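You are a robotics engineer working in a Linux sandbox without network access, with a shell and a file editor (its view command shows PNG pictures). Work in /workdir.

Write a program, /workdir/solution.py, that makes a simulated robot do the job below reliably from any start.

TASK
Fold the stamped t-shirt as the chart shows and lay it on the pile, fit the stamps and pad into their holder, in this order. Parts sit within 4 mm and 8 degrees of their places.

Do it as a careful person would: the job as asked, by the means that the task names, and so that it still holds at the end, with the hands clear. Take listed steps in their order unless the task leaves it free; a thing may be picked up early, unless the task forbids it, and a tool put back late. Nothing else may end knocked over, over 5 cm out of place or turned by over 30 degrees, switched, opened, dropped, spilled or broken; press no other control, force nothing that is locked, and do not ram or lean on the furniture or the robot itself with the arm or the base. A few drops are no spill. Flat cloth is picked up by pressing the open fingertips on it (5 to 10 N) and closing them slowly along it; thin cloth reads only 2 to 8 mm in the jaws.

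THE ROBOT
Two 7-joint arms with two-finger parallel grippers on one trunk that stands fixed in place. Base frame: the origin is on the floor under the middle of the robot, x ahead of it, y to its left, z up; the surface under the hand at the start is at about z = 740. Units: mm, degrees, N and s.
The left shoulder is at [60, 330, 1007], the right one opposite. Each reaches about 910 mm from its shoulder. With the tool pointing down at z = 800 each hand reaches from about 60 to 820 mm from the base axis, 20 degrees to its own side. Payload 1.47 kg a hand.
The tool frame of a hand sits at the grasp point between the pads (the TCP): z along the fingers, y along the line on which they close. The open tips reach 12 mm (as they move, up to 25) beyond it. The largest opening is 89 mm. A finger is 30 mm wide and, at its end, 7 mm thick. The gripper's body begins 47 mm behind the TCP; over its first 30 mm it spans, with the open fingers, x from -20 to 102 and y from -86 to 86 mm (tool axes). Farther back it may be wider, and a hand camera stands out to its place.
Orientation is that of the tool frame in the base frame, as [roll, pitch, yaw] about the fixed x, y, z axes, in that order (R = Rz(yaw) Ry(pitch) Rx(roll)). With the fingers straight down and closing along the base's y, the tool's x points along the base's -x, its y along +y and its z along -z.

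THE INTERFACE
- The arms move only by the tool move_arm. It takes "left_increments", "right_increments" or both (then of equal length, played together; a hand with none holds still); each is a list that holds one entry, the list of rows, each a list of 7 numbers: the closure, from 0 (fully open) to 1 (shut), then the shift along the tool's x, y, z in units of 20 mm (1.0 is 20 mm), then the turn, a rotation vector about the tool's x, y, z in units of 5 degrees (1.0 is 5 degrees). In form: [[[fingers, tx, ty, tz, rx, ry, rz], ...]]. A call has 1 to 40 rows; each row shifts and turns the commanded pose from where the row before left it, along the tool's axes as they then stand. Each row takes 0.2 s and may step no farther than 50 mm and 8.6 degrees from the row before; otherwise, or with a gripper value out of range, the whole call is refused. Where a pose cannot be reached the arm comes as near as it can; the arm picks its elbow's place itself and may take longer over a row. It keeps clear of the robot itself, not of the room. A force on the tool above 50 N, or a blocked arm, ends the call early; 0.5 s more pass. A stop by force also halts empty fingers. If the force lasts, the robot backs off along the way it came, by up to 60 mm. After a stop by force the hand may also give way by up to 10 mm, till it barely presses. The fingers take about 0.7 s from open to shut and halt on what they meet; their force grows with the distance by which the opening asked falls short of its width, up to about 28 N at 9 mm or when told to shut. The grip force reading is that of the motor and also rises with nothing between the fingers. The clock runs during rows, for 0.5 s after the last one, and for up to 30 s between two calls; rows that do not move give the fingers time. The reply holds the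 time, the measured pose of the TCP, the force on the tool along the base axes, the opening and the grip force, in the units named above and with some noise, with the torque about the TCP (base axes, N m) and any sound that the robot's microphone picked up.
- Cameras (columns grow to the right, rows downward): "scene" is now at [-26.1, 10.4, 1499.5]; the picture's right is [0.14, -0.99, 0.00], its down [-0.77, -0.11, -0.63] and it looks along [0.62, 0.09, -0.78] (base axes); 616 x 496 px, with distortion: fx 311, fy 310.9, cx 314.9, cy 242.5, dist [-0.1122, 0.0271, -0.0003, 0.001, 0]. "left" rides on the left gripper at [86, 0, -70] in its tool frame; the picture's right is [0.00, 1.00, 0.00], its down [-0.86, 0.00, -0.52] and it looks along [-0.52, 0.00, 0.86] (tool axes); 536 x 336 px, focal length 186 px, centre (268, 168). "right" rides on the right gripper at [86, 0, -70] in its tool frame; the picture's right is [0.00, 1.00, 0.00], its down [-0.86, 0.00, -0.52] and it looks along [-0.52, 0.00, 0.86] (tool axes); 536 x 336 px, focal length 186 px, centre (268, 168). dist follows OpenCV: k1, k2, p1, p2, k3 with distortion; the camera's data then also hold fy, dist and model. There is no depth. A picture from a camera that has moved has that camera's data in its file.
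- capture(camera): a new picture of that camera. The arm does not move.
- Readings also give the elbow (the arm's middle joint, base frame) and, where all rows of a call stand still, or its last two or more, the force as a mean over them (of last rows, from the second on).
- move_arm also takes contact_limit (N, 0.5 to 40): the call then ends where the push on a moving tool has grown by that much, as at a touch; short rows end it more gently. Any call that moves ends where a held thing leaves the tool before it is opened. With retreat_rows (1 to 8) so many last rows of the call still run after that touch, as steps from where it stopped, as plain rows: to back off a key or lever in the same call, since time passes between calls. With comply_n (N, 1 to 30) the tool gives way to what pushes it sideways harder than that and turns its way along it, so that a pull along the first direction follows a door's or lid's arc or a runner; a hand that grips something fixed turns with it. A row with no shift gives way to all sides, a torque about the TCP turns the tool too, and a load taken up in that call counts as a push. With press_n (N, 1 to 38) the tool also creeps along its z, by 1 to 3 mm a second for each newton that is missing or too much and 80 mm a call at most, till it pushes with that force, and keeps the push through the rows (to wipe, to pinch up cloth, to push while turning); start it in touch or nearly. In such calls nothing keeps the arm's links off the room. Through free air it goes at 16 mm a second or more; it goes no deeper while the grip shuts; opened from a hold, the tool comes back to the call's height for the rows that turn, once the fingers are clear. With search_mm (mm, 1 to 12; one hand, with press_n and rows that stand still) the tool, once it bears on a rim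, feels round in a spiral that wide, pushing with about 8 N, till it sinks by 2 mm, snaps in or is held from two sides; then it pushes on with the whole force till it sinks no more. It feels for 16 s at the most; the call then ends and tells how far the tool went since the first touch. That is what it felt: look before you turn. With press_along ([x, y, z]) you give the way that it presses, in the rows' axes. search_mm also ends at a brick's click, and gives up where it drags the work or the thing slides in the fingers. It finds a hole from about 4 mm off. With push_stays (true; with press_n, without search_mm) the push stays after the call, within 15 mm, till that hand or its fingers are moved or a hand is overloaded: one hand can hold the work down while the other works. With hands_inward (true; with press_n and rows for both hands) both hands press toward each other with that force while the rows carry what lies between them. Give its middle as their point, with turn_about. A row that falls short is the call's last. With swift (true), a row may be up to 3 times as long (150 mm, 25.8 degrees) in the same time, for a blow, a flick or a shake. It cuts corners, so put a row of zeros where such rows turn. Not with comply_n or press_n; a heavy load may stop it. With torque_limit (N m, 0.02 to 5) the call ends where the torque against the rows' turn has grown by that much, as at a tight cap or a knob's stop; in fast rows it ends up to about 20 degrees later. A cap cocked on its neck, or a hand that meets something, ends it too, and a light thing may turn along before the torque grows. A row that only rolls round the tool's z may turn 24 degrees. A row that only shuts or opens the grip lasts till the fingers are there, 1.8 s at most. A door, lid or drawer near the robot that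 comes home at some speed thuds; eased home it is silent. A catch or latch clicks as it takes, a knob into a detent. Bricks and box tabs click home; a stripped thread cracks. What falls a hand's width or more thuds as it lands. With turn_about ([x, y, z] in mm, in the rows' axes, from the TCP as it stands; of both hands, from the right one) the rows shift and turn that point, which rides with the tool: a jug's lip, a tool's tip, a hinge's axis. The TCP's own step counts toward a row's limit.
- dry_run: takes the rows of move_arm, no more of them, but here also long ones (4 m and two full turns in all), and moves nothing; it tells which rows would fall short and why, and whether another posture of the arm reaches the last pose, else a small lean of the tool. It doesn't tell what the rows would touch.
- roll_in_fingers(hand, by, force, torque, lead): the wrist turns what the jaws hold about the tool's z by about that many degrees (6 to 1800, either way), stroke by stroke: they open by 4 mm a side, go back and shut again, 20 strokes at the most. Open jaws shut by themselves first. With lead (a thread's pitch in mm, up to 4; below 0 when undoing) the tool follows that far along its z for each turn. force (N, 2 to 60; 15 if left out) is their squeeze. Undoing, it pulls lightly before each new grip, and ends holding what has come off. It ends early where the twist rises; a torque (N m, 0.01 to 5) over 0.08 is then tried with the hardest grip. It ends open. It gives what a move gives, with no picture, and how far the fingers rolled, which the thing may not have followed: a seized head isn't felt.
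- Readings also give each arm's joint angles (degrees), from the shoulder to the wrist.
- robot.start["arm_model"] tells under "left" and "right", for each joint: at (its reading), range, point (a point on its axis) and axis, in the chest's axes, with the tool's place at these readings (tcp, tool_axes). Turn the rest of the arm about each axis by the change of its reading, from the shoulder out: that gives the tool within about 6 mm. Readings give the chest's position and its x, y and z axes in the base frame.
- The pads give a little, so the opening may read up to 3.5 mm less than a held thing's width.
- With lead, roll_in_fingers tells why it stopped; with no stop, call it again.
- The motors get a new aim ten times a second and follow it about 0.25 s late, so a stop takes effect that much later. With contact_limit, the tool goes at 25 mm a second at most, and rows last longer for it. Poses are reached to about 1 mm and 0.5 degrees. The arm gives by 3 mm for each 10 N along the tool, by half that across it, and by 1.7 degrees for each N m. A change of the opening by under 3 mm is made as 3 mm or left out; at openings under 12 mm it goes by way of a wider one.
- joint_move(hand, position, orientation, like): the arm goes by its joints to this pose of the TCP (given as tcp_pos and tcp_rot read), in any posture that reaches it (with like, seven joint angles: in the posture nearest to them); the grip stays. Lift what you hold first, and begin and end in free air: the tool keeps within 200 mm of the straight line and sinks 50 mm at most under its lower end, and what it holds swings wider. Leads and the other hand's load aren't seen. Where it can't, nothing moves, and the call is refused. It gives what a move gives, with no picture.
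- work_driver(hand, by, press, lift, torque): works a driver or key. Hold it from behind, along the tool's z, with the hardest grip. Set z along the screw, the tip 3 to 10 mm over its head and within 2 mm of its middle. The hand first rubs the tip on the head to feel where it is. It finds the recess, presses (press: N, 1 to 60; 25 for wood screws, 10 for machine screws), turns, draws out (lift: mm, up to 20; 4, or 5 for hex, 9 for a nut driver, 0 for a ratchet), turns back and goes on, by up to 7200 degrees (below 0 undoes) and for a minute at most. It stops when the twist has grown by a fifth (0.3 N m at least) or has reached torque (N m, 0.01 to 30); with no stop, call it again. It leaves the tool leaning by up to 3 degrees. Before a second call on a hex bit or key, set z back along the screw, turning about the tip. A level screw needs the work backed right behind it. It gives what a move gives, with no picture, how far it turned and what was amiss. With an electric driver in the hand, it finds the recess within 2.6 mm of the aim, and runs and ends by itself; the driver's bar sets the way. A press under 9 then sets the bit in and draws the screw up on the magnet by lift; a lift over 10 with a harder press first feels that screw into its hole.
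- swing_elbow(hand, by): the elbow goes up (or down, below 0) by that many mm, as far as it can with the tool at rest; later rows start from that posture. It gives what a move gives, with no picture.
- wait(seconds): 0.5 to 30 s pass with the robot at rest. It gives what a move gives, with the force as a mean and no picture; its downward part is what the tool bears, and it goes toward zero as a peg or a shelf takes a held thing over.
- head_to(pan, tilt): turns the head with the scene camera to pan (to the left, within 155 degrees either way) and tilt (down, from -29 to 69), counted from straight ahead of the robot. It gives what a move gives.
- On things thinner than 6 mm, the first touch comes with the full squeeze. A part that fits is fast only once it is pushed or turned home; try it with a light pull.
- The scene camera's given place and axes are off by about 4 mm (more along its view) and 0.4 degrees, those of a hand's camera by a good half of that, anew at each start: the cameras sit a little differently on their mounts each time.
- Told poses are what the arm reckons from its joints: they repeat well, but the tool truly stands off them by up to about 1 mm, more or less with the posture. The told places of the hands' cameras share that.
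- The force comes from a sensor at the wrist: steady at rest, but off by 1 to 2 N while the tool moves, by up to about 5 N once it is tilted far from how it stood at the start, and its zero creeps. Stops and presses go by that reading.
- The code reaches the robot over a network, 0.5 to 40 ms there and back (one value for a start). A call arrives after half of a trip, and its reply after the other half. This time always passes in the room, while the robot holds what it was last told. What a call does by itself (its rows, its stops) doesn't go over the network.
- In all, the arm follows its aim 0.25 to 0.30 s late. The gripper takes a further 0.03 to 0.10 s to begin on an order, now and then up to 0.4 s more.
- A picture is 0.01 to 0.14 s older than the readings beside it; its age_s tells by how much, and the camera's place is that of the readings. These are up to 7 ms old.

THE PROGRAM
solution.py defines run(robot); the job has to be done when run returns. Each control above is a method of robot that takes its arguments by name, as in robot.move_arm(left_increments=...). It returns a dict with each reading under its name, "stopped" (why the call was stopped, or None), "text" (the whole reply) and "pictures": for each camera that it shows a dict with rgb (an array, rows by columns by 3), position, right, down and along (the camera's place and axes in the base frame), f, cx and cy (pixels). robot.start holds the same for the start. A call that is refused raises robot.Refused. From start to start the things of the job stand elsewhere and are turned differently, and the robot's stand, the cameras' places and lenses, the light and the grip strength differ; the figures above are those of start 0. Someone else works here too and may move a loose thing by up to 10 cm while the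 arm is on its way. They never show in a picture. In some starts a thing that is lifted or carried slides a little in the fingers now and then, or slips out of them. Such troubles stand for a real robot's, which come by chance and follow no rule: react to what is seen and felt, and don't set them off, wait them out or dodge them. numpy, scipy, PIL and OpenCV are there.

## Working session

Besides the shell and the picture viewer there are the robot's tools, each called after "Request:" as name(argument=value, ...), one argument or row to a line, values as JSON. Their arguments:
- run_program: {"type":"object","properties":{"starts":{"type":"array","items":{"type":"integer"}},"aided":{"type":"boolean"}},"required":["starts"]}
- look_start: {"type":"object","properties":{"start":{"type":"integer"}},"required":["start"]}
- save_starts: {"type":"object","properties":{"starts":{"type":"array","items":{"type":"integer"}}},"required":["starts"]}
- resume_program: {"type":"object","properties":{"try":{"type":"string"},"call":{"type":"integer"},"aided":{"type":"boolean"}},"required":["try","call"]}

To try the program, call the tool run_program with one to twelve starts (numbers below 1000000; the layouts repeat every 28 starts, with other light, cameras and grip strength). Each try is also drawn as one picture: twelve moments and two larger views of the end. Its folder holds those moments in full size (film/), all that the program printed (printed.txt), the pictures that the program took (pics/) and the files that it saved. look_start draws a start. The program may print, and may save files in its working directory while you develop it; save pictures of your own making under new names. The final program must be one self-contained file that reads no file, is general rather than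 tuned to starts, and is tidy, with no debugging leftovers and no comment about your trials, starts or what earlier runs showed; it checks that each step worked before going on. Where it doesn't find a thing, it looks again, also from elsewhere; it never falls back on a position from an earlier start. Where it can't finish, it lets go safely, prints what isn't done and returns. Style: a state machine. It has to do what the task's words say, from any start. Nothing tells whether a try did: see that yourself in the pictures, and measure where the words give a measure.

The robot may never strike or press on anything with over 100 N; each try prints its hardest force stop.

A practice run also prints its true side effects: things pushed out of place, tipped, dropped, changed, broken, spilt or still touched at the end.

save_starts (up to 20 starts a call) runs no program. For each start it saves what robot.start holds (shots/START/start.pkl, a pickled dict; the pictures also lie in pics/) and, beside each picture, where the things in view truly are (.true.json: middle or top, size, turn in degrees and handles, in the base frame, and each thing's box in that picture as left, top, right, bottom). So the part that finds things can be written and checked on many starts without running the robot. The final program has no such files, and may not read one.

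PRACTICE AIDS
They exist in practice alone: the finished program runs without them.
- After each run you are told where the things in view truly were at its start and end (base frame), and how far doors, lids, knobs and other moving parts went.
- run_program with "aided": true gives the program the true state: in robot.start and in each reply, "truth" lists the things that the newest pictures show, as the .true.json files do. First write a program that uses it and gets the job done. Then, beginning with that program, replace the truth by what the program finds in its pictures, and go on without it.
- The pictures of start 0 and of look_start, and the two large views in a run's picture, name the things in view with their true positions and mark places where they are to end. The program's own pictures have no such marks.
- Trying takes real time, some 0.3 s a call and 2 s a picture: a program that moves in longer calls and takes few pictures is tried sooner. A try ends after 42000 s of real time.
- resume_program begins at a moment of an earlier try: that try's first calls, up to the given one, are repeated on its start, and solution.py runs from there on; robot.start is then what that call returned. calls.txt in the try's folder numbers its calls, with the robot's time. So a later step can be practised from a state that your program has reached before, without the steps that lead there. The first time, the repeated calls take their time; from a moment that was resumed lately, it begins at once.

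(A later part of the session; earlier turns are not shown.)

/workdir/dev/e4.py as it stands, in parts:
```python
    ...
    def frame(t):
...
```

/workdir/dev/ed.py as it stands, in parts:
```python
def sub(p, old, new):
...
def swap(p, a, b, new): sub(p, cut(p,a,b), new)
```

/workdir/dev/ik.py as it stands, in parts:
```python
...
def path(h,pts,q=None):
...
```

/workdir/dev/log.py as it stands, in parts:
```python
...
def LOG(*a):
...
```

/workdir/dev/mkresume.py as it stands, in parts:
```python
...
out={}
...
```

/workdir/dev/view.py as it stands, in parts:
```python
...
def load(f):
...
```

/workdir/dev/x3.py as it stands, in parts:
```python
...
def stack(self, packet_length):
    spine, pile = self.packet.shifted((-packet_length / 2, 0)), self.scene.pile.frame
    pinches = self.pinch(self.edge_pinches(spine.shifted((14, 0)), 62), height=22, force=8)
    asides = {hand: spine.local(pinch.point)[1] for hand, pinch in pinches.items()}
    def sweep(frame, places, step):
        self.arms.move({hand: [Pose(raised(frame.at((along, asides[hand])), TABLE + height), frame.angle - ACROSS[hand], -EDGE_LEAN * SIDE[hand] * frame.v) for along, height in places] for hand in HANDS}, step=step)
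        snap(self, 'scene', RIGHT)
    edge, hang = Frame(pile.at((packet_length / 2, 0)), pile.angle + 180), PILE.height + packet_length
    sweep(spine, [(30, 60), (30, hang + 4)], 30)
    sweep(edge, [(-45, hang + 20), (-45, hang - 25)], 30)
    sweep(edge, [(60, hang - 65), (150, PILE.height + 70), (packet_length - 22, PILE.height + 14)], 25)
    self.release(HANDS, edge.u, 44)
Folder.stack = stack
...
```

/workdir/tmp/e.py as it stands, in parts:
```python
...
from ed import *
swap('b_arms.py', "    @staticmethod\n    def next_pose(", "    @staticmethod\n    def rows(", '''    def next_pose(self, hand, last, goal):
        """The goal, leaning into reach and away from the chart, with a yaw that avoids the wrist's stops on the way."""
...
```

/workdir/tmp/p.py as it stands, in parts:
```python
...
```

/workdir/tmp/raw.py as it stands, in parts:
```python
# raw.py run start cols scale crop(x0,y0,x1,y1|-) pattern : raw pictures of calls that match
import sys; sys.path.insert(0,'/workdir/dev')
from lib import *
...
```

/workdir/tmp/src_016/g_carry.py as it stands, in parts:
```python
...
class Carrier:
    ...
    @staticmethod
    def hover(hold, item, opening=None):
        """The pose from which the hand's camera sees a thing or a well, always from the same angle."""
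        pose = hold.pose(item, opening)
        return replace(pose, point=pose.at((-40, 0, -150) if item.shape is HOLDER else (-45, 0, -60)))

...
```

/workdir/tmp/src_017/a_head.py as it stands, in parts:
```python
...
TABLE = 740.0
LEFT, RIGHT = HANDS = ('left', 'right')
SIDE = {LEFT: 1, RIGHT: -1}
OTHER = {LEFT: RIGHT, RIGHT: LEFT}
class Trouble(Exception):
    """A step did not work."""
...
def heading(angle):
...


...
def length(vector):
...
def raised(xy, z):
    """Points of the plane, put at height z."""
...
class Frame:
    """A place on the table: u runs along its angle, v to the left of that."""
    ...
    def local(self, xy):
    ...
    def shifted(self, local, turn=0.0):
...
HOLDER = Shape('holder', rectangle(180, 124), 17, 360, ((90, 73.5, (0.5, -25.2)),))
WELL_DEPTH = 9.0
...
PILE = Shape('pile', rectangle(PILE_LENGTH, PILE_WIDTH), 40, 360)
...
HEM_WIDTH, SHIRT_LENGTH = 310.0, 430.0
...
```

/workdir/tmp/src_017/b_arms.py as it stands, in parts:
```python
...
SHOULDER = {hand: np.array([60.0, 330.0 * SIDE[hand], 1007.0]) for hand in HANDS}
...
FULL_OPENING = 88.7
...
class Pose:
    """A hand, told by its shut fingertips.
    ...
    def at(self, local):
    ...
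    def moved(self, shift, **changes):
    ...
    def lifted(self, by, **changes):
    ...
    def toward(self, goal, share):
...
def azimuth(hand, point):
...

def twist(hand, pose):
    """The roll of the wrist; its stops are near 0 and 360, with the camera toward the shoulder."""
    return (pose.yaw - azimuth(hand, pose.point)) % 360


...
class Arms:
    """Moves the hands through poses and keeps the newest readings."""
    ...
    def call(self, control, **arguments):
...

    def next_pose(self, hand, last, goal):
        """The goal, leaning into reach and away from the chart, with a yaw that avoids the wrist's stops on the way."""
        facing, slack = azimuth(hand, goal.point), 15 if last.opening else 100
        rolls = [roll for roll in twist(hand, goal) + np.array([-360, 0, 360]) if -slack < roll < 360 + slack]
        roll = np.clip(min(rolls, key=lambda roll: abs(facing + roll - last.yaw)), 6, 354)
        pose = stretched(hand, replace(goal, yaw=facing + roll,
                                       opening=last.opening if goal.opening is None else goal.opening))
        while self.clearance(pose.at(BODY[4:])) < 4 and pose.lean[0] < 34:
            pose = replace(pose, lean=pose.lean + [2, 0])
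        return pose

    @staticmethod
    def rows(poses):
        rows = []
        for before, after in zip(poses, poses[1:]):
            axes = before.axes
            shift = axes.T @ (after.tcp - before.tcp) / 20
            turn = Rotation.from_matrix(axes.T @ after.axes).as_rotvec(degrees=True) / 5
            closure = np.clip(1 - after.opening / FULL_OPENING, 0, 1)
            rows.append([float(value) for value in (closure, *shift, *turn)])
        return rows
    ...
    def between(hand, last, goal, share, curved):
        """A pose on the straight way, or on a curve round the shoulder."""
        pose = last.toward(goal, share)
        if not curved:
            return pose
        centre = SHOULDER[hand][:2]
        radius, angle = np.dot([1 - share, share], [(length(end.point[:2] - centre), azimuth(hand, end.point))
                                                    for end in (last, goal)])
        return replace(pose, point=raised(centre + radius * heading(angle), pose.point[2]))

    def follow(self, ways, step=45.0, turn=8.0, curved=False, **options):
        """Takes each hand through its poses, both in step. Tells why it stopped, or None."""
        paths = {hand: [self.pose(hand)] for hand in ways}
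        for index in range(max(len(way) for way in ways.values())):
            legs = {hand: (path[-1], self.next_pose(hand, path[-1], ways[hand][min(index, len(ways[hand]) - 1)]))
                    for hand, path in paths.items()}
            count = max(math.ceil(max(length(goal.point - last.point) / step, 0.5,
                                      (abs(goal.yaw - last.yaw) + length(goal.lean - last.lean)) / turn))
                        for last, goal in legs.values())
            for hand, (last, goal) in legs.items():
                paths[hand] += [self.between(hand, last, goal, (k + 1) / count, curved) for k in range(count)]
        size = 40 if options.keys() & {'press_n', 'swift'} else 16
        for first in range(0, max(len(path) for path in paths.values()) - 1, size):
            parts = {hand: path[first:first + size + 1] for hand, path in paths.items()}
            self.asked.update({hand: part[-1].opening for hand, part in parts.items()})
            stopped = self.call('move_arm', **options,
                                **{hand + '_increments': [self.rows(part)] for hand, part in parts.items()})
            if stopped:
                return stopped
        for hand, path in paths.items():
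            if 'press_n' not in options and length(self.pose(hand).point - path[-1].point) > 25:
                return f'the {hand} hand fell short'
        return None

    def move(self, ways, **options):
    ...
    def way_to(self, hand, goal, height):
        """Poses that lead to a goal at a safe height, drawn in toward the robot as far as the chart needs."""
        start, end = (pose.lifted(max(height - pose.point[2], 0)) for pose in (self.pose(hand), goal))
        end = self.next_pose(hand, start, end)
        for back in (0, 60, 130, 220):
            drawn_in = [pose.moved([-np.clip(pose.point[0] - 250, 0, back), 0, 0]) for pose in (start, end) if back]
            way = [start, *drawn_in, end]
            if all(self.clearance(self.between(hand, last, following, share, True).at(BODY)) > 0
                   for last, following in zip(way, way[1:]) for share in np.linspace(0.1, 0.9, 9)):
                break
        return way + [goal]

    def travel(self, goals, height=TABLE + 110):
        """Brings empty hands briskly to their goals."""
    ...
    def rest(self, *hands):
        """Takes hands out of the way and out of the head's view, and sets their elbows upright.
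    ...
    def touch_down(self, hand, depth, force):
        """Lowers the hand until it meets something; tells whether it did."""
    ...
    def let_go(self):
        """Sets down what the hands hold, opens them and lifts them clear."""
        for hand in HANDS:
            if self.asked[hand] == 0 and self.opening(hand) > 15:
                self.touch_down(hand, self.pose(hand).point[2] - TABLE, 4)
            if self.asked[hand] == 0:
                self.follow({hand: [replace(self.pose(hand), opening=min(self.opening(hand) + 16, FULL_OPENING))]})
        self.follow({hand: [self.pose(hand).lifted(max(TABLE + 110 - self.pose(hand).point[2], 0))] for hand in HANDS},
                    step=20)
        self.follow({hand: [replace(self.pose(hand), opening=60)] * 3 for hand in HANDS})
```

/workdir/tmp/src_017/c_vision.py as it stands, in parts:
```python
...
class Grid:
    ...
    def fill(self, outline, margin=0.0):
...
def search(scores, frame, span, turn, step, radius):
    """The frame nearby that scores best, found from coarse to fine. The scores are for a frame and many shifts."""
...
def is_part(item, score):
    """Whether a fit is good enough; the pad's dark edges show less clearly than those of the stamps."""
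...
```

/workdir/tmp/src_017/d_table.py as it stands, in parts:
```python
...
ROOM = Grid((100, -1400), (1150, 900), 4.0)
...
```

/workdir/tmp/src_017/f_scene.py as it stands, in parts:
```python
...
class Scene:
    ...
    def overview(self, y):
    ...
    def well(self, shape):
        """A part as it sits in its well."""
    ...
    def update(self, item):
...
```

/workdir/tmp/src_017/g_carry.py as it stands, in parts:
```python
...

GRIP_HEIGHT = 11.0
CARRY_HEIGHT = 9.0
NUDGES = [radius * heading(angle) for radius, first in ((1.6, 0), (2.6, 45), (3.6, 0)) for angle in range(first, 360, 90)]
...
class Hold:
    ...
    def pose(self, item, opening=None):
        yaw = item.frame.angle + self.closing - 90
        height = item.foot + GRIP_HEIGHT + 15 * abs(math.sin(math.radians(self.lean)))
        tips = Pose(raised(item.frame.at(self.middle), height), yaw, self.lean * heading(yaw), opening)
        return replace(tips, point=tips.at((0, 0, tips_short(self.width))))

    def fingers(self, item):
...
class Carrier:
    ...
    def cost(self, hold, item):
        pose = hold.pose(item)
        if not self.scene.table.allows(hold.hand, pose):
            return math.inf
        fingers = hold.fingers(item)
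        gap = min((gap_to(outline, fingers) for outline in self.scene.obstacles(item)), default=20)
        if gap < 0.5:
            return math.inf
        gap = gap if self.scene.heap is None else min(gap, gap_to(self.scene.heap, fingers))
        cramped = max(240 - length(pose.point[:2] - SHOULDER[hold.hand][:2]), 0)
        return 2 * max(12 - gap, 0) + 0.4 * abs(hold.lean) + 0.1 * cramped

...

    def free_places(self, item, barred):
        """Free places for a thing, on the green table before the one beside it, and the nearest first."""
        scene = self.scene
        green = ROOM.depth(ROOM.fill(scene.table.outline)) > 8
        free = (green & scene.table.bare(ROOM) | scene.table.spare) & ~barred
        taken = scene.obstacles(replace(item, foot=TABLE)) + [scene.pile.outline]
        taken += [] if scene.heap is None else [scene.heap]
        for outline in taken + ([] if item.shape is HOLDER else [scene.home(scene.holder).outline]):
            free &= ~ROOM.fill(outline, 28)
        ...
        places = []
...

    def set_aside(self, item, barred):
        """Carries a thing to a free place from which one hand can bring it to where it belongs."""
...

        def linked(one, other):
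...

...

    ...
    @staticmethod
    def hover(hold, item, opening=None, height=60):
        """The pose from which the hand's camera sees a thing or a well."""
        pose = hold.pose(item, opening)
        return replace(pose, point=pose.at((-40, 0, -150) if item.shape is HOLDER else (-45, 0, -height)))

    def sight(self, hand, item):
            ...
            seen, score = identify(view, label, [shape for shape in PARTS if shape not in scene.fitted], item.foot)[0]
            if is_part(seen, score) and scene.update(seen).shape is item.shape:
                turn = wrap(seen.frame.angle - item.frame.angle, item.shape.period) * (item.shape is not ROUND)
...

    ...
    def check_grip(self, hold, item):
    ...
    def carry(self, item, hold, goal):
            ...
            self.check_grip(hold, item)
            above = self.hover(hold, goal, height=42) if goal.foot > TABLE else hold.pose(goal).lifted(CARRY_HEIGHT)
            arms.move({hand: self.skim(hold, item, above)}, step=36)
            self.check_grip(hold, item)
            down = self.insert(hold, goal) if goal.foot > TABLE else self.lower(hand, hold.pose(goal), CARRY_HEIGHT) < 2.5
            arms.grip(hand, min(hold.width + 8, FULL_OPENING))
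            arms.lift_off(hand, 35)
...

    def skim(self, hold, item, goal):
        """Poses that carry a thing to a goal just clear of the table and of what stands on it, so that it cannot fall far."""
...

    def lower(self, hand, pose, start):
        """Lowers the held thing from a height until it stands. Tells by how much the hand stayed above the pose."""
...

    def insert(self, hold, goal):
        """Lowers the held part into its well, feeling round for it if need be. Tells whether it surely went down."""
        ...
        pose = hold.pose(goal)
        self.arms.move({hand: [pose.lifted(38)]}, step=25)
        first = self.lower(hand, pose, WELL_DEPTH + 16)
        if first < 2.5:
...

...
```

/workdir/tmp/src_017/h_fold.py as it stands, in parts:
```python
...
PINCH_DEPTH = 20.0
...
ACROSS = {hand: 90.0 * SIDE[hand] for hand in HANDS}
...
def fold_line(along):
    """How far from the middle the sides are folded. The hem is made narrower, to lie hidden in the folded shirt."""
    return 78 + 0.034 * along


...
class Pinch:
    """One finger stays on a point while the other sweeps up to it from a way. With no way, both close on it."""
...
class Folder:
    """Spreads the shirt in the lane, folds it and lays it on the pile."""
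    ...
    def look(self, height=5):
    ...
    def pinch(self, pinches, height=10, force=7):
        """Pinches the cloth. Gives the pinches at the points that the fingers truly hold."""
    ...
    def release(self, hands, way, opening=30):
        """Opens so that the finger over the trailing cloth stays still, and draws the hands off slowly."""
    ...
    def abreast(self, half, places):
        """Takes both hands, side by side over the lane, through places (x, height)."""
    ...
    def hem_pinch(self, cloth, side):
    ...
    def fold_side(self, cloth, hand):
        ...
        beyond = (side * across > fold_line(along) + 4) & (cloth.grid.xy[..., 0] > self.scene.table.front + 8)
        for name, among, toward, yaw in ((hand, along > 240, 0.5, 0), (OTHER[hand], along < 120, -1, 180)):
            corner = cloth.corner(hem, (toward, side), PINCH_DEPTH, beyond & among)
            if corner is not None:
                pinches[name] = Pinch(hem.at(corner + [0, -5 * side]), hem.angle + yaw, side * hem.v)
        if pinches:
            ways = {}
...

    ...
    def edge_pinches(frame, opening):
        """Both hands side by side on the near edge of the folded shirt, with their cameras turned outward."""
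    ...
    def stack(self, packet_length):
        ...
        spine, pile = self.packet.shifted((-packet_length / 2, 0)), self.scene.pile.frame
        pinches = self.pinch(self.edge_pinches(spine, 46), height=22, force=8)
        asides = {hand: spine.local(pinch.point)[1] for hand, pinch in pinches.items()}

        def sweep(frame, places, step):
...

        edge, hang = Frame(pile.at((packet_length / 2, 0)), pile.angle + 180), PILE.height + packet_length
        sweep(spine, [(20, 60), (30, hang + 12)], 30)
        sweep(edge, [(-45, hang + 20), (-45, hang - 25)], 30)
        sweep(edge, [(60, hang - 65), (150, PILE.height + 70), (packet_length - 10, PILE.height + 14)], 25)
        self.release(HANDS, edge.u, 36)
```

```bash
cd /workdir && cat > tmp/e1.py <<'E'
import sys; sys.path.insert(0,'/workdir/dev')
from ed import *
# wrist
sub('b_arms.py','''    def next_pose(self, hand, last, goal):
        """The goal, leaning into reach and away from the chart, with a yaw that avoids the wrist's stops on the way."""
        facing, slack = azimuth(hand, goal.point), 15 if last.opening else 100
''','''    def next_pose(self, hand, last, goal, free):
        """The goal, leaning into reach and away from the chart.

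        A free hand turns the long way round to avoid the wrist's stops; any other stays at the stop.
        """
        facing, slack = azimuth(hand, goal.point), 2 if free else 100
''')
sub('b_arms.py','''self.next_pose(hand, path[-1], ways[hand][min(index, len(ways[hand]) - 1)]))''','''self.next_pose(hand, path[-1], ways[hand][:index + 1][-1], curved))''')
sub('b_arms.py','end = self.next_pose(hand, start, end)','end = self.next_pose(hand, start, end, True)')
sub('b_arms.py','''            if self.asked[hand] == 0 and self.opening(hand) > 15:
                self.touch_down(hand, self.pose(hand).point[2] - TABLE, 4)
            if self.asked[hand] == 0:
                self.follow({hand: [replace(self.pose(hand), opening=min(self.opening(hand) + 16, FULL_OPENING))]})
''','''            if self.asked[hand] == 0 and self.opening(hand) > 15:
                self.touch_down(hand, self.pose(hand).point[2] - TABLE, 4)
            if self.asked[hand] == 0:
                opening = np.clip(self.opening(hand) + 16, 44, FULL_OPENING)
                self.follow({hand: [replace(self.pose(hand), opening=opening)]})
''')
# carrying
sub('g_carry.py','''        height = item.foot + GRIP_HEIGHT + 15 * abs(math.sin(math.radians(self.lean)))
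''','''        height = item.foot + (RIM_HEIGHT if item.shape is HOLDER else GRIP_HEIGHT)
        height += 15 * abs(math.sin(math.radians(self.lean)))
''')
sub('g_carry.py','GRIP_HEIGHT = 11.0\n','GRIP_HEIGHT, RIM_HEIGHT = 11.0, 9.3\n')
swap('g_carry.py','    def free_places(self, item, barred):','        scene = self.scene\n        green','''    def free_places(self, item, barred=np.False_):
        """Free places for a thing, on the green table before the one beside it, and the nearest first."""
''')
swap('g_carry.py','    def set_aside(self','    @staticmethod\n    def hover','''    def carry_to_any(self, item, places):
        """Carries a thing to the first of some places for which there is a hold. Tells whether there was one."""
        for place in places[::3][:30]:
            plan = self.plan(item, place, 180 if item.shape is HOLDER else 90)
            if plan:
                self.carry(item, *plan)
                return True
        return False

    def set_aside(self, item, barred):
        """Carries a thing out of a barred area, if it can to a place from which one hand can bring it where it belongs."""
        home = self.scene.home(self.scene.holder).frame.shifted(item.shape.well or (0, 0))
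        places = self.free_places(item, barred)
        for ends, reach in (((item.frame, home), 725), ((item.frame, home), 770), ((item.frame,), 770)):
            hands = [hand for hand in HANDS if all(span(hand, end.origin) < 770 for end in ends)]
            if self.carry_to_any(item, [place for place in places if any(span(hand, place.top) < reach for hand in hands)]):
                return
        self.relay(item)

    def relay(self, item):
        """Carries a thing to a place where either hand can take it anew."""
        if not self.carry_to_any(item, [place for place in self.free_places(item) if length(place.top - item.top) > 100
                                        and all(span(hand, place.top) < 700 for hand in HANDS)]):
            raise Trouble(f'there is no free place for the {item.shape.name}')

    def bring(self, item, goal):
        """Carries a thing to its goal, or else to a place from which it can be brought there."""
        plan = self.plan(item, goal, item.shape.period)
        if plan:
            self.carry(item, *plan)
        else:
            self.relay(item)

''')
sub('b_arms.py','''def twist(hand, pose):''','''def span(hand, point):
    """How far a place lies from a shoulder, as seen from above."""
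    return length(point[:2] - SHOULDER[hand][:2])


def twist(hand, pose):''')
sub('g_carry.py','''        cramped = max(240 - length(pose.point[:2] - SHOULDER[hold.hand][:2]), 0)
        return 2 * max(12 - gap, 0) + 0.4 * abs(hold.lean) + 0.1 * cramped''','''        return 2 * max(12 - gap, 0) + 0.4 * abs(hold.lean) + 0.1 * max(240 - span(hold.hand, pose.point), 0)''')
sub('b_arms.py','''        radius, angle = np.dot([1 - share, share], [(length(end.point[:2] - centre), azimuth(hand, end.point))
                                                    for end in (last, goal)])
        return replace(pose, point=raised(centre + radius * heading(angle), pose.point[2]))''','''        radius, angle = np.dot([1 - share, share], [(span(hand, end.point), azimuth(hand, end.point)) for end in (last, goal)])
        return replace(pose, point=raised(SHOULDER[hand][:2] + radius * heading(angle), pose.point[2]))''')
sub('b_arms.py','''        centre = SHOULDER[hand][:2]
''','')
sub('g_carry.py','''    def hover(hold, item, opening=None, height=60):
        """The pose from which the hand's camera sees a thing or a well."""
        pose = hold.pose(item, opening)
        return replace(pose, point=pose.at((-40, 0, -150) if item.shape is HOLDER else (-45, 0, -height)))''','''    def hover(hold, item, opening=None):
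        """The pose from which the hand's camera sees a thing or a well."""
        pose = hold.pose(item, opening)
        return replace(pose, point=pose.at((-45, 0, -150 if item.shape is HOLDER else -60)))''')
sub('g_carry.py','''            if is_part(seen, score) and scene.update(seen).shape is item.shape:''','''            if is_part(seen, score + 0.1 * (seen.shape is item.shape)) and scene.update(seen).shape is item.shape:''')
sub('g_carry.py','''            above = self.hover(hold, goal, height=42) if goal.foot > TABLE else hold.pose(goal).lifted(CARRY_HEIGHT)
            arms.move({hand: self.skim(hold, item, above)}, step=36)
            self.check_grip(hold, item)
            down = self.insert(hold, goal) if goal.foot > TABLE else self.lower(hand, hold.pose(goal), CARRY_HEIGHT) < 2.5
''','''            self.skim(hold, item, hold.pose(goal), 45 if goal.foot > TABLE else 0)
            down = self.insert(hold, goal) if goal.foot > TABLE else self.lower(hand, hold.pose(goal), CARRY_HEIGHT) < 2.5
''')
swap('g_carry.py','    def skim(self','    def lower(self','''    def skim(self, hold, item, goal, short=0):
        """Carries a thing to above a goal, or so far short of it that the camera sees the goal.

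        The thing stays just clear of the table and of what stands on it, so that it cannot fall far.
        """
        hand, relief, held = hold.hand, self.scene.relief(item), hold.pose(item)
        level = held.point[2] - item.foot + TABLE
        hull = cv2.convexHull(np.float32(np.vstack([item.outline, hold.fingers(item)])))[:, 0]
        hull = Frame(held.point[:2], held.yaw).local(hull)
        corners = self.arms.way_to(hand, goal.moved(raised(short * heading(goal.yaw), level - goal.point[2])), level)[:-1]
        poses = corners[:1]
        for last, following in zip(corners, corners[1:]):
            count = 1 + int(max(length(following.point - last.point) / 28, abs(following.yaw - last.yaw) / 7))
            poses += [Arms.between(hand, last, following, (k + 1) / count, True) for k in range(count)]
        heights = [relief[ROOM.fill(Frame(pose.point[:2], pose.yaw).at(hull))].max() for pose in poses]
        self.arms.move({hand: [Pose(raised(pose.point[:2], level + height + CARRY_HEIGHT), pose.yaw, hold.lean * heading(pose.yaw))
                               for pose, height in zip(poses, ndimage.maximum_filter1d(heights, 3))]}, step=36)
        self.check_grip(hold, item)

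''')
sub('g_carry.py','''        self.arms.move({hand: [pose.lifted(38)]}, step=25)
        first = self.lower(hand, pose, WELL_DEPTH + 16)''','''        self.skim(hold, goal, pose)
        first = self.lower(hand, pose, WELL_DEPTH + 12)''')
# folding
sub('h_fold.py','return 78 + 0.034 * along','return 82 + 0.028 * along')
sub('h_fold.py','''        for name, among, toward, yaw in ((hand, along > 240, 0.5, 0), (OTHER[hand], along < 120, -1, 180)):
            corner = cloth.corner(hem, (toward, side), PINCH_DEPTH, beyond & among)
            if corner is not None:
                pinches[name] = Pinch(hem.at(corner + [0, -5 * side]), hem.angle + yaw, side * hem.v)
''','''        for name, among, toward in ((hand, along > 240, 0.5), (OTHER[hand], along < 120, -1)):
            corner = cloth.corner(hem, (toward, side), PINCH_DEPTH, beyond & among)
            if corner is not None:
                point = hem.at(corner + [0, -5 * side])
                ahead = side * max(side * hem.angle, side * azimuth(hand, point) + 10)
                pinches[name] = Pinch(point, ahead if name == hand else hem.angle + 180, side * hem.v)
''')
sub('h_fold.py','''        pinches = self.pinch(self.edge_pinches(spine, 46), height=22, force=8)
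''','''        pinches = self.pinch(self.edge_pinches(spine.shifted((14, 0)), 62), height=22, force=8)
''')
sub('h_fold.py','sweep(spine, [(20, 60), (30, hang + 12)], 30)','sweep(spine, [(30, 60), (30, hang + 4)], 30)')
sub('h_fold.py','(packet_length - 10, PILE.height + 14)], 25)\n        self.release(HANDS, edge.u, 36)','(packet_length - 22, PILE.height + 14)], 25)\n        self.release(HANDS, edge.u, 44)')
E
python3 tmp/e1.py && cat > dev/x4.py <<'E'
STOP = ('RETURN_PILE', 'FOLD_SIDES', 'OPEN_OUT'); MOST = {'FLATTEN': 3}
def finish(job):
    job.scene.overview(job.scene.lane)
    arms = job.arms; out = []
    for hand in HANDS:
        s = SIDE[hand]
        arms.rest(*HANDS)
        arms.travel({hand: Pose(np.array([330., s * 330, 1000]), 180, opening=FULL_OPENING)})
        for lean, yaw in ([(0, 0), (12, 0), (12, 180), (25, 0), (-12, 90)] if hand == RIGHT else [(0, 90)]):
            for y in range(-200, 651, 50):
                if abs(y - 330) < 1: continue
                start = arms.pose(hand)
                first = arms.next_pose(hand, start, Pose(np.array([420., s * y, 750]), yaw if yaw else 180, np.array([lean, 0.]), FULL_OPENING), True)
                if yaw == 180: first = replace(first, yaw=azimuth(hand, first.point) + (300 if azimuth(hand, first.point) > 0 else 60))
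                poses = [start.toward(first, k / 4) for k in range(5)] + [first.moved([-10 * k, 0, 0]) for k in range(1, 35)]
                poses = [replace(p, opening=FULL_OPENING) for p in poses]
                try: r = job.arms.robot.r.dry_run(**{hand + '_increments': [arms.rows(poses)]})
                except Exception as e: r = {'text': 'REFUSED ' + str(e)}
                out.append((hand, lean, yaw, y, r['text'], list(r)))
    json.dump(out, open('dry.json', 'w'))
def flatten(self, cloth):
    hem, front = self.hem, self.scene.table.front
    self.pinch({hand: Pinch(self.hem_pinch(cloth, SIDE[hand]) + 5 * hem.u, hem.angle + ACROSS[hand], -hem.u) for hand in HANDS})
    far = min(self.room - 60, 795, front + 400); near = far - 395; half = HEM_WIDTH / 2 - PINCH_DEPTH
    self.abreast(half, [(front + 170, 160), (far - 140, 380), (far - 140, 465)])
    self.arms.call('wait', seconds=1.0); self.eyes.look('scene')
    self.arms.move({hand: [Pose(np.array([x, self.scene.lane + SIDE[hand] * half, TABLE + h]), ACROSS[hand]) for x, h in
        [(far - 94, 465), (far - 47, 462), (far, 452), (far - 35, 420), (far - 50, 375), (far - 60, 328), (near + 40, 20), (near + 20, 12)]] for hand in HANDS}, step=49.5)
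    self.release(HANDS, heading(180))
    self.hem = Frame(np.array([near, self.scene.lane]))
    LOG('far', far)
Folder.flatten = flatten
_lf = Folder.lies_flat
def lies_flat(self, cloth):
    LOG('  .. flat', _lf(self, cloth), cloth.ends(self.hem, 65)); return False
Folder.lies_flat = lies_flat
E
cat dev/mkresume.py; python3 dev/mkresume.py 017:371:149 && ./build.sh "dev/log.py tmp/resume.py dev/x4.py" && grep -n "^== " runs/017_start371/log.txt | sed -n 8,14p
```

```text
# mkresume.py run:start:call[:statecall] ... -> tmp/resume.py (states keyed by robot time)
import sys, zlib, base64
out={}
for a in sys.argv[1:]:
    f=a.split(':'); d=f'/workdir/runs/{f[0]}_start{f[1]}/'
    t=float([l for l in open(d+'calls.txt') if l.split()[0]==f[2]][0].split()[1])
    out[t]=base64.b64encode(zlib.compress(open(d+f'state_{f[-1]}.pkl','rb').read(),9)).decode()
open('/workdir/tmp/resume.py','w').write('\nRESUME = %r\n'%out); print({k:len(v) for k,v in out.items()})
{261.8: 4384}
2094 solution.py
148:== CLEAR call 110 t 171
168:== CLEAR call 125 t 200
175:== OPEN_OUT call 130 t 209
198:== FLATTEN call 149 t 262
211:== FLATTEN call 159 t 286
217:== FOLD_SIDES call 162 t 291
224:== FOLD_SIDES call 168 t 306
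```

```bash
cd /workdir && V=4 python3 dev/replay.py 017 373 203::28 2>&1 | cut -c1-200 | head -40; python3 dev/replay.py 017 368 28::73.5 2>&1 | cut -c1-200 | head -8;  python3 dev/replay.py 017 368 113::73.5 2>&1 | cut -c1-200 | head -8
```

```text
1 travel<rest<close_view<sight_holder 3 r[170, -675, 904] o88.7 
2 travel<close_view<sight_holder<check_wells 13 l[679, 134, 924] o88.7 
3 close_view<sight_holder<check_wells<fit PIC left
  .. plan ('oblong(466.1,295.8,-9.3)', 'oblong(703.4,100.0,4.4)', 'left', 180.0, 0)
4 travel<approach<carry<bring 7 l[473, 340, 835] o46.0 
5 sight<approach<carry<bring PIC left
  .. sight oblong(466.0,296.6,-9.2)
      l [466, 297, 33, 0]
6 carry<bring<fit 4 l[466, 297, 797] o46.0 
      l [466, 297, 11, 0]
7 carry<bring<fit 1 l[466, 297, 775] o46.0 
      l [466, 297, 11, 0]
8 grip<carry<bring<fit 1 l[466, 297, 775] o28.0 
      l [516, 274, 48, 0] [611, 217, 37, 0] [700, 145, 37, 0]
9 skim<carry<bring<fit 12 l[700, 145, 801] o28.0 
10 insert<carry<bring<fit PIC left
      l [703, 100, 37, 0]
11 skim<insert<carry<bring 3 l[703, 100, 801] o28.0 
      l [703, 100, 40, 0]
12 lower<insert<carry<bring 2 l[703, 100, 804] o28.0 
      l [703, 100, 29, 0] [703, 100, 14, 0]
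13 lower<insert<carry<bring 7 l[703, 100, 778] o28.0 STOP touch
  .. lower -5.0
      l [703, 100, 14, 0]
14 grip<carry<bring<fit 1 l[703, 100, 778] o36.0 
      l [703, 100, 49, 0]
15 lift_off<carry<bring<fit 3 l[703, 100, 813] o36.0 
== FIT -> State.FIT 1.4

  .. plan ('holder(677.8,-210.6,82.0)', 'holder(436.0,280.0,0.0)', 'right', 270, 0)
1 travel<rest<approach<carry 3 l[170, 730, 904] o88.7 
2 travel<approach<carry<carry_to_any 12 r[696, -258, 917] o86.5 
3 sight<approach<carry<carry_to_any PIC right
  .. sight holder(677.5,-210.1,82.0)
4 carry<carry_to_any<set_aside<clear 5 r[703, -213, 789] o86.5 
5 carry<carry_to_any<set_aside<clear 1 r[703, -213, 767] o86.5 
6 grip<carry<carry_to_any<set_aside 1 r[703, -213, 767] o73.5 
  .. plan None
  .. plan None
  .. plan None
  .. plan None
  .. plan None
  .. plan None
  .. plan None
  .. plan None
```

```bash
cd /workdir && python3 dev/replay.py 017 368 113::73.5 2>&1 | cut -c1-200 | grep -v "plan None" | head -8
```

```text
== CLEAR -> there is no free place for the holder 0.2
```

Request:
resume_program(
  try="017_start371",
  call=149,
  aided=true,
)

```text
start 371: the program ran to its end; ended at 355 s after 149 calls; force stops 0; side effects: none; picture: runs/021_start371/film.png
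truly, at the start (base frame, mm): stamped t-shirt middle [654.0, -648.0, 766.0], its own corners (two of the hem, then the upper outer ends) [[672.0, -650.0, 741.0], [624.0, -604.0, 741.0], [593.0, -575.0, 745.0], [737.0, -701.0, 741.0]], the middle of its top edge [622.0, -538.0, 741.0], 24% lying open; stamp holder middle [720.0, -264.0, 748.0], turned -63.0 degrees; round fabric stamp middle [409.0, -103.0, 754.0], turned -83.0 degrees; square fabric stamp middle [636.0, -87.0, 754.0], turned 157.0 degrees; hexagon fabric stamp middle [442.0, -432.0, 754.0], turned 74.0 degrees; oblong fabric stamp middle [478.0, -217.0, 754.0], turned 99.0 degrees; fabric ink pad middle [597.0, -465.0, 751.0], turned 0.0 degrees
truly, at the end (base frame, mm): stamped t-shirt middle [573.0, -180.0, 747.0], its own corners (two of the hem, then the upper outer ends) [[365.0, -339.0, 742.0], [367.0, -36.0, 742.0], [663.0, -9.0, 741.0], [657.0, -328.0, 741.0]], the middle of its top edge [744.0, -181.0, 742.0], 83% lying open; stamp holder middle [645.0, 169.0, 748.0], turned 0.0 degrees; round fabric stamp middle [372.0, 231.0, 754.0], turned -82.0 degrees; square fabric stamp middle [483.0, 135.0, 754.0], turned 157.0 degrees; hexagon fabric stamp middle [436.0, 199.0, 754.0], turned 164.0 degrees; oblong fabric stamp middle [388.0, 122.0, 754.0], turned 99.0 degrees; fabric ink pad middle [500.0, 279.0, 751.0], turned 90.0 degrees
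```

```bash
cd /workdir; ls runs/021_start371; cut -c1-170 runs/021_start371/log.txt | sed -E 's/(PIC [a-z]*) \[\[.*\]\] /\1 /' | head -70; python3 tmp/t17.py 021 371 | head -5
```

```text
calls.txt
dry.json
film
film.png
log.txt
pics
printed.txt
solution.py
state_1.pkl
state_13.pkl
state_25.pkl
state_36.pkl
truth.jsonl
== FLATTEN call 1 t 262
2 travel<rest<overview<flatten 16 t267 R38 l[169, 728, 907] j[30, 5, -71] o30.3 F[0, 0, 0] r[172, -733, 904] j[-24, -3, 122] o29.9 F[0, 0, 0] 
3 rest<overview<flatten joint_move t268 R41 l[168, 728, 906] j[-3, 0, -66] o30.3 F[0, 0, 0] 
4 look_toward<overview<flatten PIC scene neck [647, -196, 742] top 771.0
  .. tips [([777, -406], -14, 0.27), ([767, 37], 69, 0.27), ([452, -368], -135, 0.34), ([444, -68], 139, 0.35), ([700, -8], 142, 0.38), ([734, -420], -100, 0.39)]
  .. hem (441.5,-218.2,1.2)
5 travel<pinch<flatten<flatten 18 t273 R53 l[446, -83, 834] j[42, -28, -24] o40.5 F[0, 0, 0] r[453, -355, 835] j[-2, 0, -95] o40.1 F[0, 0, 0] 
6 pinch<flatten<flatten 2 t274 R61 l[445, -83, 773] j[38, -32, -21] o40.5 F[0, 0, 0] r[454, -356, 774] j[-2, 1, -95] o40.1 F[0, 0, 0] 
7 pinch<flatten<flatten 10 t276 R101 l[462, -85, 767] j[36, -33, -22] o2.4 F[-2, 0, 7] r[473, -356, 767] j[-2, 2, -96] o2.4 F[-2, 0, 6] 
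8 abreast<flatten<flatten 14 t280 R172 l[605, -40, 1222] j[41, -23, -47] o2.4 F[0, 0, 0] r[612, -316, 1225] j[1, 0, -89] o2.4 F[0, 0, 0] 
9 flatten<flatten wait t282 R204 
10 flatten<flatten PIC scene neck [621, -175, 791] top 1214.0
11 flatten<flatten 16 t286 R294 l[492, -47, 886] j[44, -26, -32] o2.4 F[0, 0, 0] r[495, -318, 887] j[2, 0, -88] o2.4 F[1, 0, 0] 
12 flatten<flatten 4 t287 R327 l[378, -49, 776] j[41, -30, -19] o2.4 F[0, 0, 0] r[378, -317, 776] j[2, 0, -88] o2.4 F[0, 0, 0] 
13 release<flatten<flatten 7 t289 R354 l[362, -49, 826] j[47, -22, -23] o29.9 F[1, 0, 0] r[363, -318, 825] j[2, 1, -88] o29.9 F[0, 0, 0] 
far 752.0
== FLATTEN call 13 t 289
14 travel<rest<overview<flatten 14 t293 R365 l[173, 730, 907] j[-6, -1, -38] o29.9 F[0, 0, 0] r[171, -730, 902] j[-36, -5, -84] o29.9 F[0, 0, 0] 
15 rest<overview<flatten joint_move t295 R370 r[171, -730, 902] j[-3, 0, -88] o29.9 F[1, 0, 0] 
16 look_toward<overview<flatten PIC scene neck [750, -179, 742] top 776.0
  .. hem (362.1,-178.0,-0.0)
  .. flat False (np.float64(-0.14781253843943887), np.float64(399.85218746156056))
17 travel<pinch<flatten<flatten 14 t298 R381 l[374, -42, 833] j[48, -22, -25] o40.1 F[0, 0, 0] r[370, -318, 834] j[31, 16, -100] o40.1 F[0, 0, 1] 
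18 pinch<flatten<flatten 2 t300 R390 l[372, -44, 774] j[42, -30, -19] o40.1 F[0, 0, 0] r[370, -318, 774] j[34, 8, -94] o40.1 F[0, 0, 0] 
19 pinch<flatten<flatten 10 t302 R443 l[389, -45, 767] j[40, -32, -19] o3.1 F[-2, 1, 8] r[389, -318, 768] j[34, 2, -89] o2.4 F[0, -1, 5] 
20 abreast<flatten<flatten 15 t306 R536 l[605, -41, 1223] j[40, -23, -47] o3.1 F[0, 0, 0] r[608, -317, 1226] j[32, -13, -83] o2.4 F[0, 0, 0] 
21 flatten<flatten wait t307 R571 
22 flatten<flatten PIC scene neck [621, -168, 800] top 1222.0
23 flatten<flatten 16 t311 R643 l[493, -46, 886] j[43, -25, -32] o3.1 F[0, 0, 0] r[495, -319, 886] j[34, 2, -90] o2.4 F[0, 0, 0] 
24 flatten<flatten 4 t313 R677 l[377, -48, 775] j[40, -30, -19] o2.7 F[0, 0, 1] r[377, -319, 775] j[33, 7, -93] o2.4 F[0, 0, 1] 
25 release<flatten<flatten 7 t315 R700 l[362, -48, 826] j[46, -22, -23] o29.9 F[0, 0, 0] r[362, -318, 826] j[32, 18, -101] o29.9 F[0, 0, 0] 
far 752.0
== FLATTEN call 25 t 315
26 travel<rest<overview<flatten 14 t318 R707 l[172, 730, 905] j[-13, -2, -37] o29.9 F[0, 0, 0] r[169, -730, 905] j[-5, -1, -87] o29.9 F[0, 0, 0] 
27 look_toward<overview<flatten PIC scene neck [734, -165, 742] top 779.0
  .. hem (353.0,-179.0,0.6)
  .. flat False (np.float64(-3.539831402508776), np.float64(391.9876438679253))
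28 travel<pinch<flatten<flatten 14 t322 R716 l[357, -48, 835] j[44, -18, -25] o40.1 F[0, 0, 0] r[363, -315, 835] j[29, 16, -100] o40.1 F[0, 0, 0] 
29 pinch<flatten<flatten 2 t323 R721 l[357, -49, 774] j[38, -27, -18] o40.1 F[0, 0, 0] r[363, -316, 774] j[32, 9, -94] o40.1 F[0, 0, 0] 
30 pinch<flatten<flatten 10 t326 R761 l[375, -49, 768] j[37, -28, -20] o2.7 F[-2, 0, 8] r[380, -316, 767] j[32, 4, -91] o3.1 F[-1, 0, 6] 
31 abreast<flatten<flatten 15 t330 R847 l[604, -44, 1222] j[37, -21, -48] o2.7 F[0, 0, 0] r[608, -317, 1227] j[30, -12, -83] o2.7 F[0, 0, 0] 
32 flatten<flatten wait t332 R874 
33 flatten<flatten PIC scene neck [596, -187, 796] top 1217.0
34 flatten<flatten 16 t336 R951 l[492, -45, 886] j[39, -22, -34] o2.7 F[0, 0, 0] r[495, -319, 887] j[33, 1, -90] o2.7 F[0, 0, 0] 
35 flatten<flatten 4 t337 R977 l[376, -47, 776] j[37, -26, -22] o2.7 F[0, 0, 0] r[378, -318, 775] j[32, 7, -93] o2.7 F[0, 0, 0] 
36 release<flatten<flatten 7 t339 R1007 l[361, -47, 826] j[42, -18, -25] o29.9 F[0, 0, 0] r[362, -318, 826] j[31, 17, -100] o29.9 F[0, 0, 0] 
far 752.0
== FLATTEN call 36 t 339
37 travel<rest<overview<finish 14 t343 R1016 l[169, 729, 905] j[-19, -3, -37] o29.9 F[0, 0, 0] r[171, -731, 905] j[-7, -1, -87] o29.9 F[0, 0, 0] 
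38 look_toward<overview<finish PIC scene neck [744, -181, 742] top 783.0
39 travel<finish 9 t346 R1022 l[331, 330, 1022] j[20, 14, -15] o88.7 F[0, 1, 0] 
40 travel<rest<finish 9 t349 R1051 l[169, 729, 904] j[-8, -1, 1] o88.7 F[0, 0, 0] 
41 travel<finish 9 t351 R1056 r[332, -331, 1024] j[29, 22, -24] o88.7 F[0, 0, 0] 
== END t 351.2 real 1191
371 4 hem [448, -220, 2, 307] neck [200, 17] 742.0 sleeves [[306, 240], [266, -183]] top 771.0
371 10 hem [614, -178, 0, 302] neck [8, 3] 791.0 sleeves [[0, 161], [-2, -172]] top 1214.0
371 16 hem [366, -181, 0, 302] neck [384, 5] 742.0 sleeves [[286, 174], [292, -157]] top 776.0
371 22 hem [610, -182, 0, 293] neck [11, 13] 800.0 sleeves [[19, 157], [5, -150]] top 1222.0
371 27 hem [359, -186, 0, 297] neck [375, 18] 742.0 sleeves [[305, 179], [289, -143]] top 779.0
```

```bash
cd /workdir && python3 tmp/p.py 021 300 1.3 3 371:16:570,-180,745 371:27:570,-180,745 371:38:570,-180,745; cp tmp/a.png tmp/b.png; python3 tmp/raw.py 021 371 3 1.2 130,0,480,330 10 22 33; python3 - <<'E'
import cv2,numpy as np
a,b=cv2.imread('/workdir/tmp/a.png'),cv2.imread('/workdir/tmp/b.png'); w=max(a.shape[1],b.shape[1])
cv2.imwrite('/workdir/tmp/a.png',np.vstack([np.pad(x,((0,0),(0,w-x.shape[1]),(0,0))) for x in (b,a)]))
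import json
d=json.load(open('/workdir/runs/021_start371/dry.json')); print(d[3]); print(d[30][4][:600])
E
```

```text
['left', 0, 90, -50, 'every row is in reach', ['stopped', 'text', 'every row is in reach', 'truth', 'pictures']]
right hand would fall short: row 24, 25, 26, 27, 28, 29, 30, 31, 32, 33, 34, 35, 36, 37, 38 (row 24: the arm would meet the robot's body; short by 10.0 mm and 0.0 degrees; no clear posture reaches the last pose from here)
```

View /workdir/tmp/a.png

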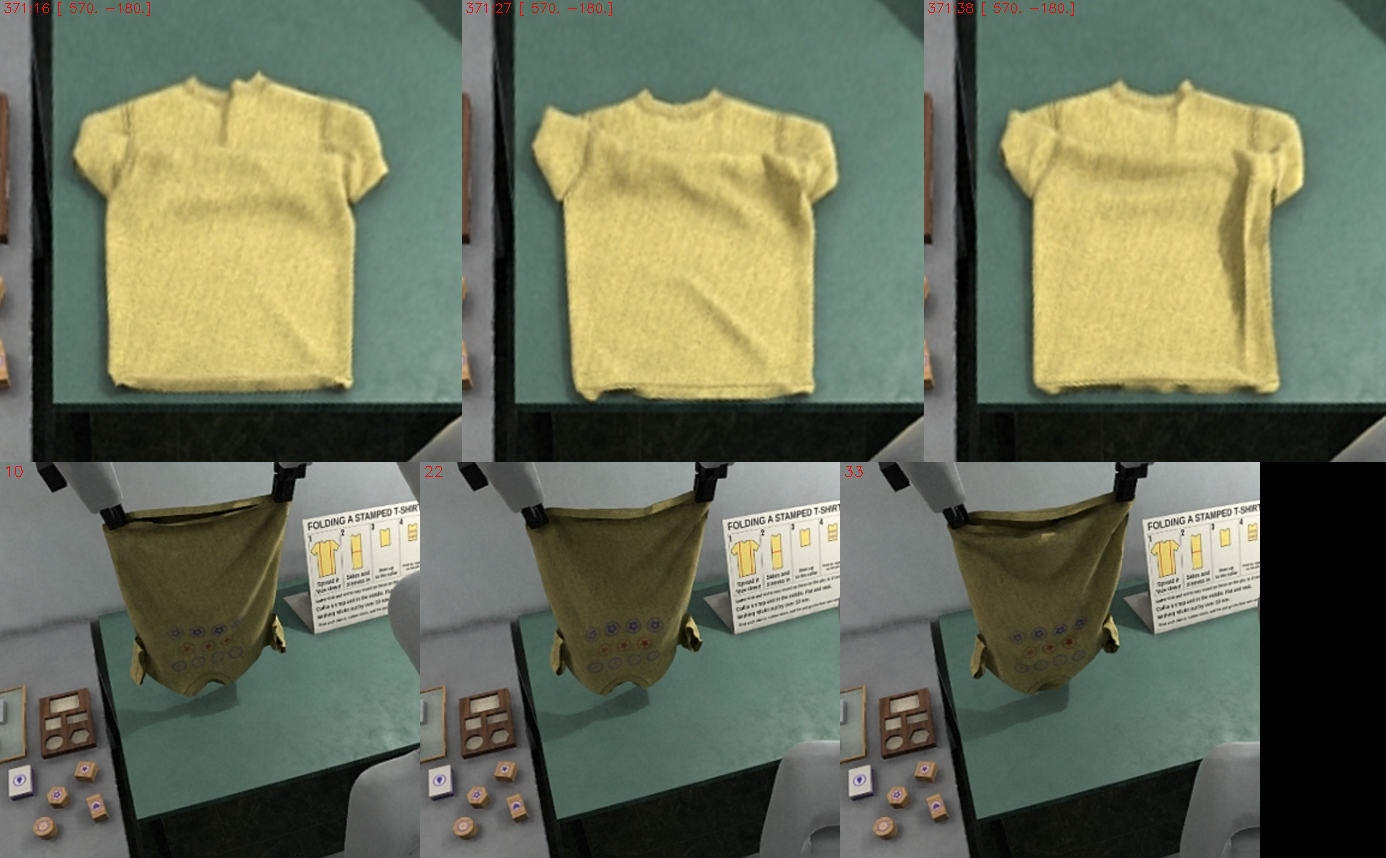

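```bash
cd /workdir && python3 - <<'E'
import json,re
d=json.load(open('/workdir/runs/021_start371/dry.json')); out={}
for h,l,yaw,y,t,_ in d:
    m=re.search(r'row (\d+): ([^;]*);',t)
    out.setdefault((h,l,yaw),[]).append(f"{y}:{'-' if not m else str(420-10*(int(m[1])-5)-10)+('' if 'body' in m[2] else m[2][:12])}")
for k,v in out.items(): print(k,*v)
E
```

```text
('left', 0, 90) -200:130 -150:- -100:- -50:- 0:- 50:- 100:- 150:- 200:170joint 4 at i 250:200joint 2, 4 a 300:220joint 4 at i 350:220joint 4 at i 400:210joint 4 at i 450:180joint 4 at i 500:100 550:- 600:- 650:-
('right', 0, 0) -200:110 -150:- -100:- -50:- 0:- 50:- 100:- 150:120 200:190 250:220 300:230joint 4 at i 350:240 400:220 450:190 500:110 550:- 600:- 650:-
('right', 12, 0) -200:120 -150:- -100:- -50:- 0:- 50:- 100:- 150:160 200:230 250:270 300:280joint 4 at i 350:280joint 4 at i 400:270joint 4 at i 450:240 500:170 550:- 600:- 650:-
('right', 12, 180) -200:120 -150:- -100:- -50:- 0:- 50:- 100:- 150:- 200:230 250:260joint 4 at i 300:280joint 4 at i 350:290 400:290 450:250 500:190 550:- 600:- 650:-
('right', 25, 0) -200:140 -150:- -100:- -50:- 0:80 50:- 100:- 150:- 200:250joint 4 at i 250:260 300:300 350:290 400:280 450:160 500:- 550:- 600:- 650:-
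('right', -12, 90) -200:- -150:- -100:- -50:- 0:- 50:- 100:- 150:80joint 4, 7 a 200:130 250:160 300:180 350:190 400:160 450:140 500:- 550:- 600:- 650:-
```

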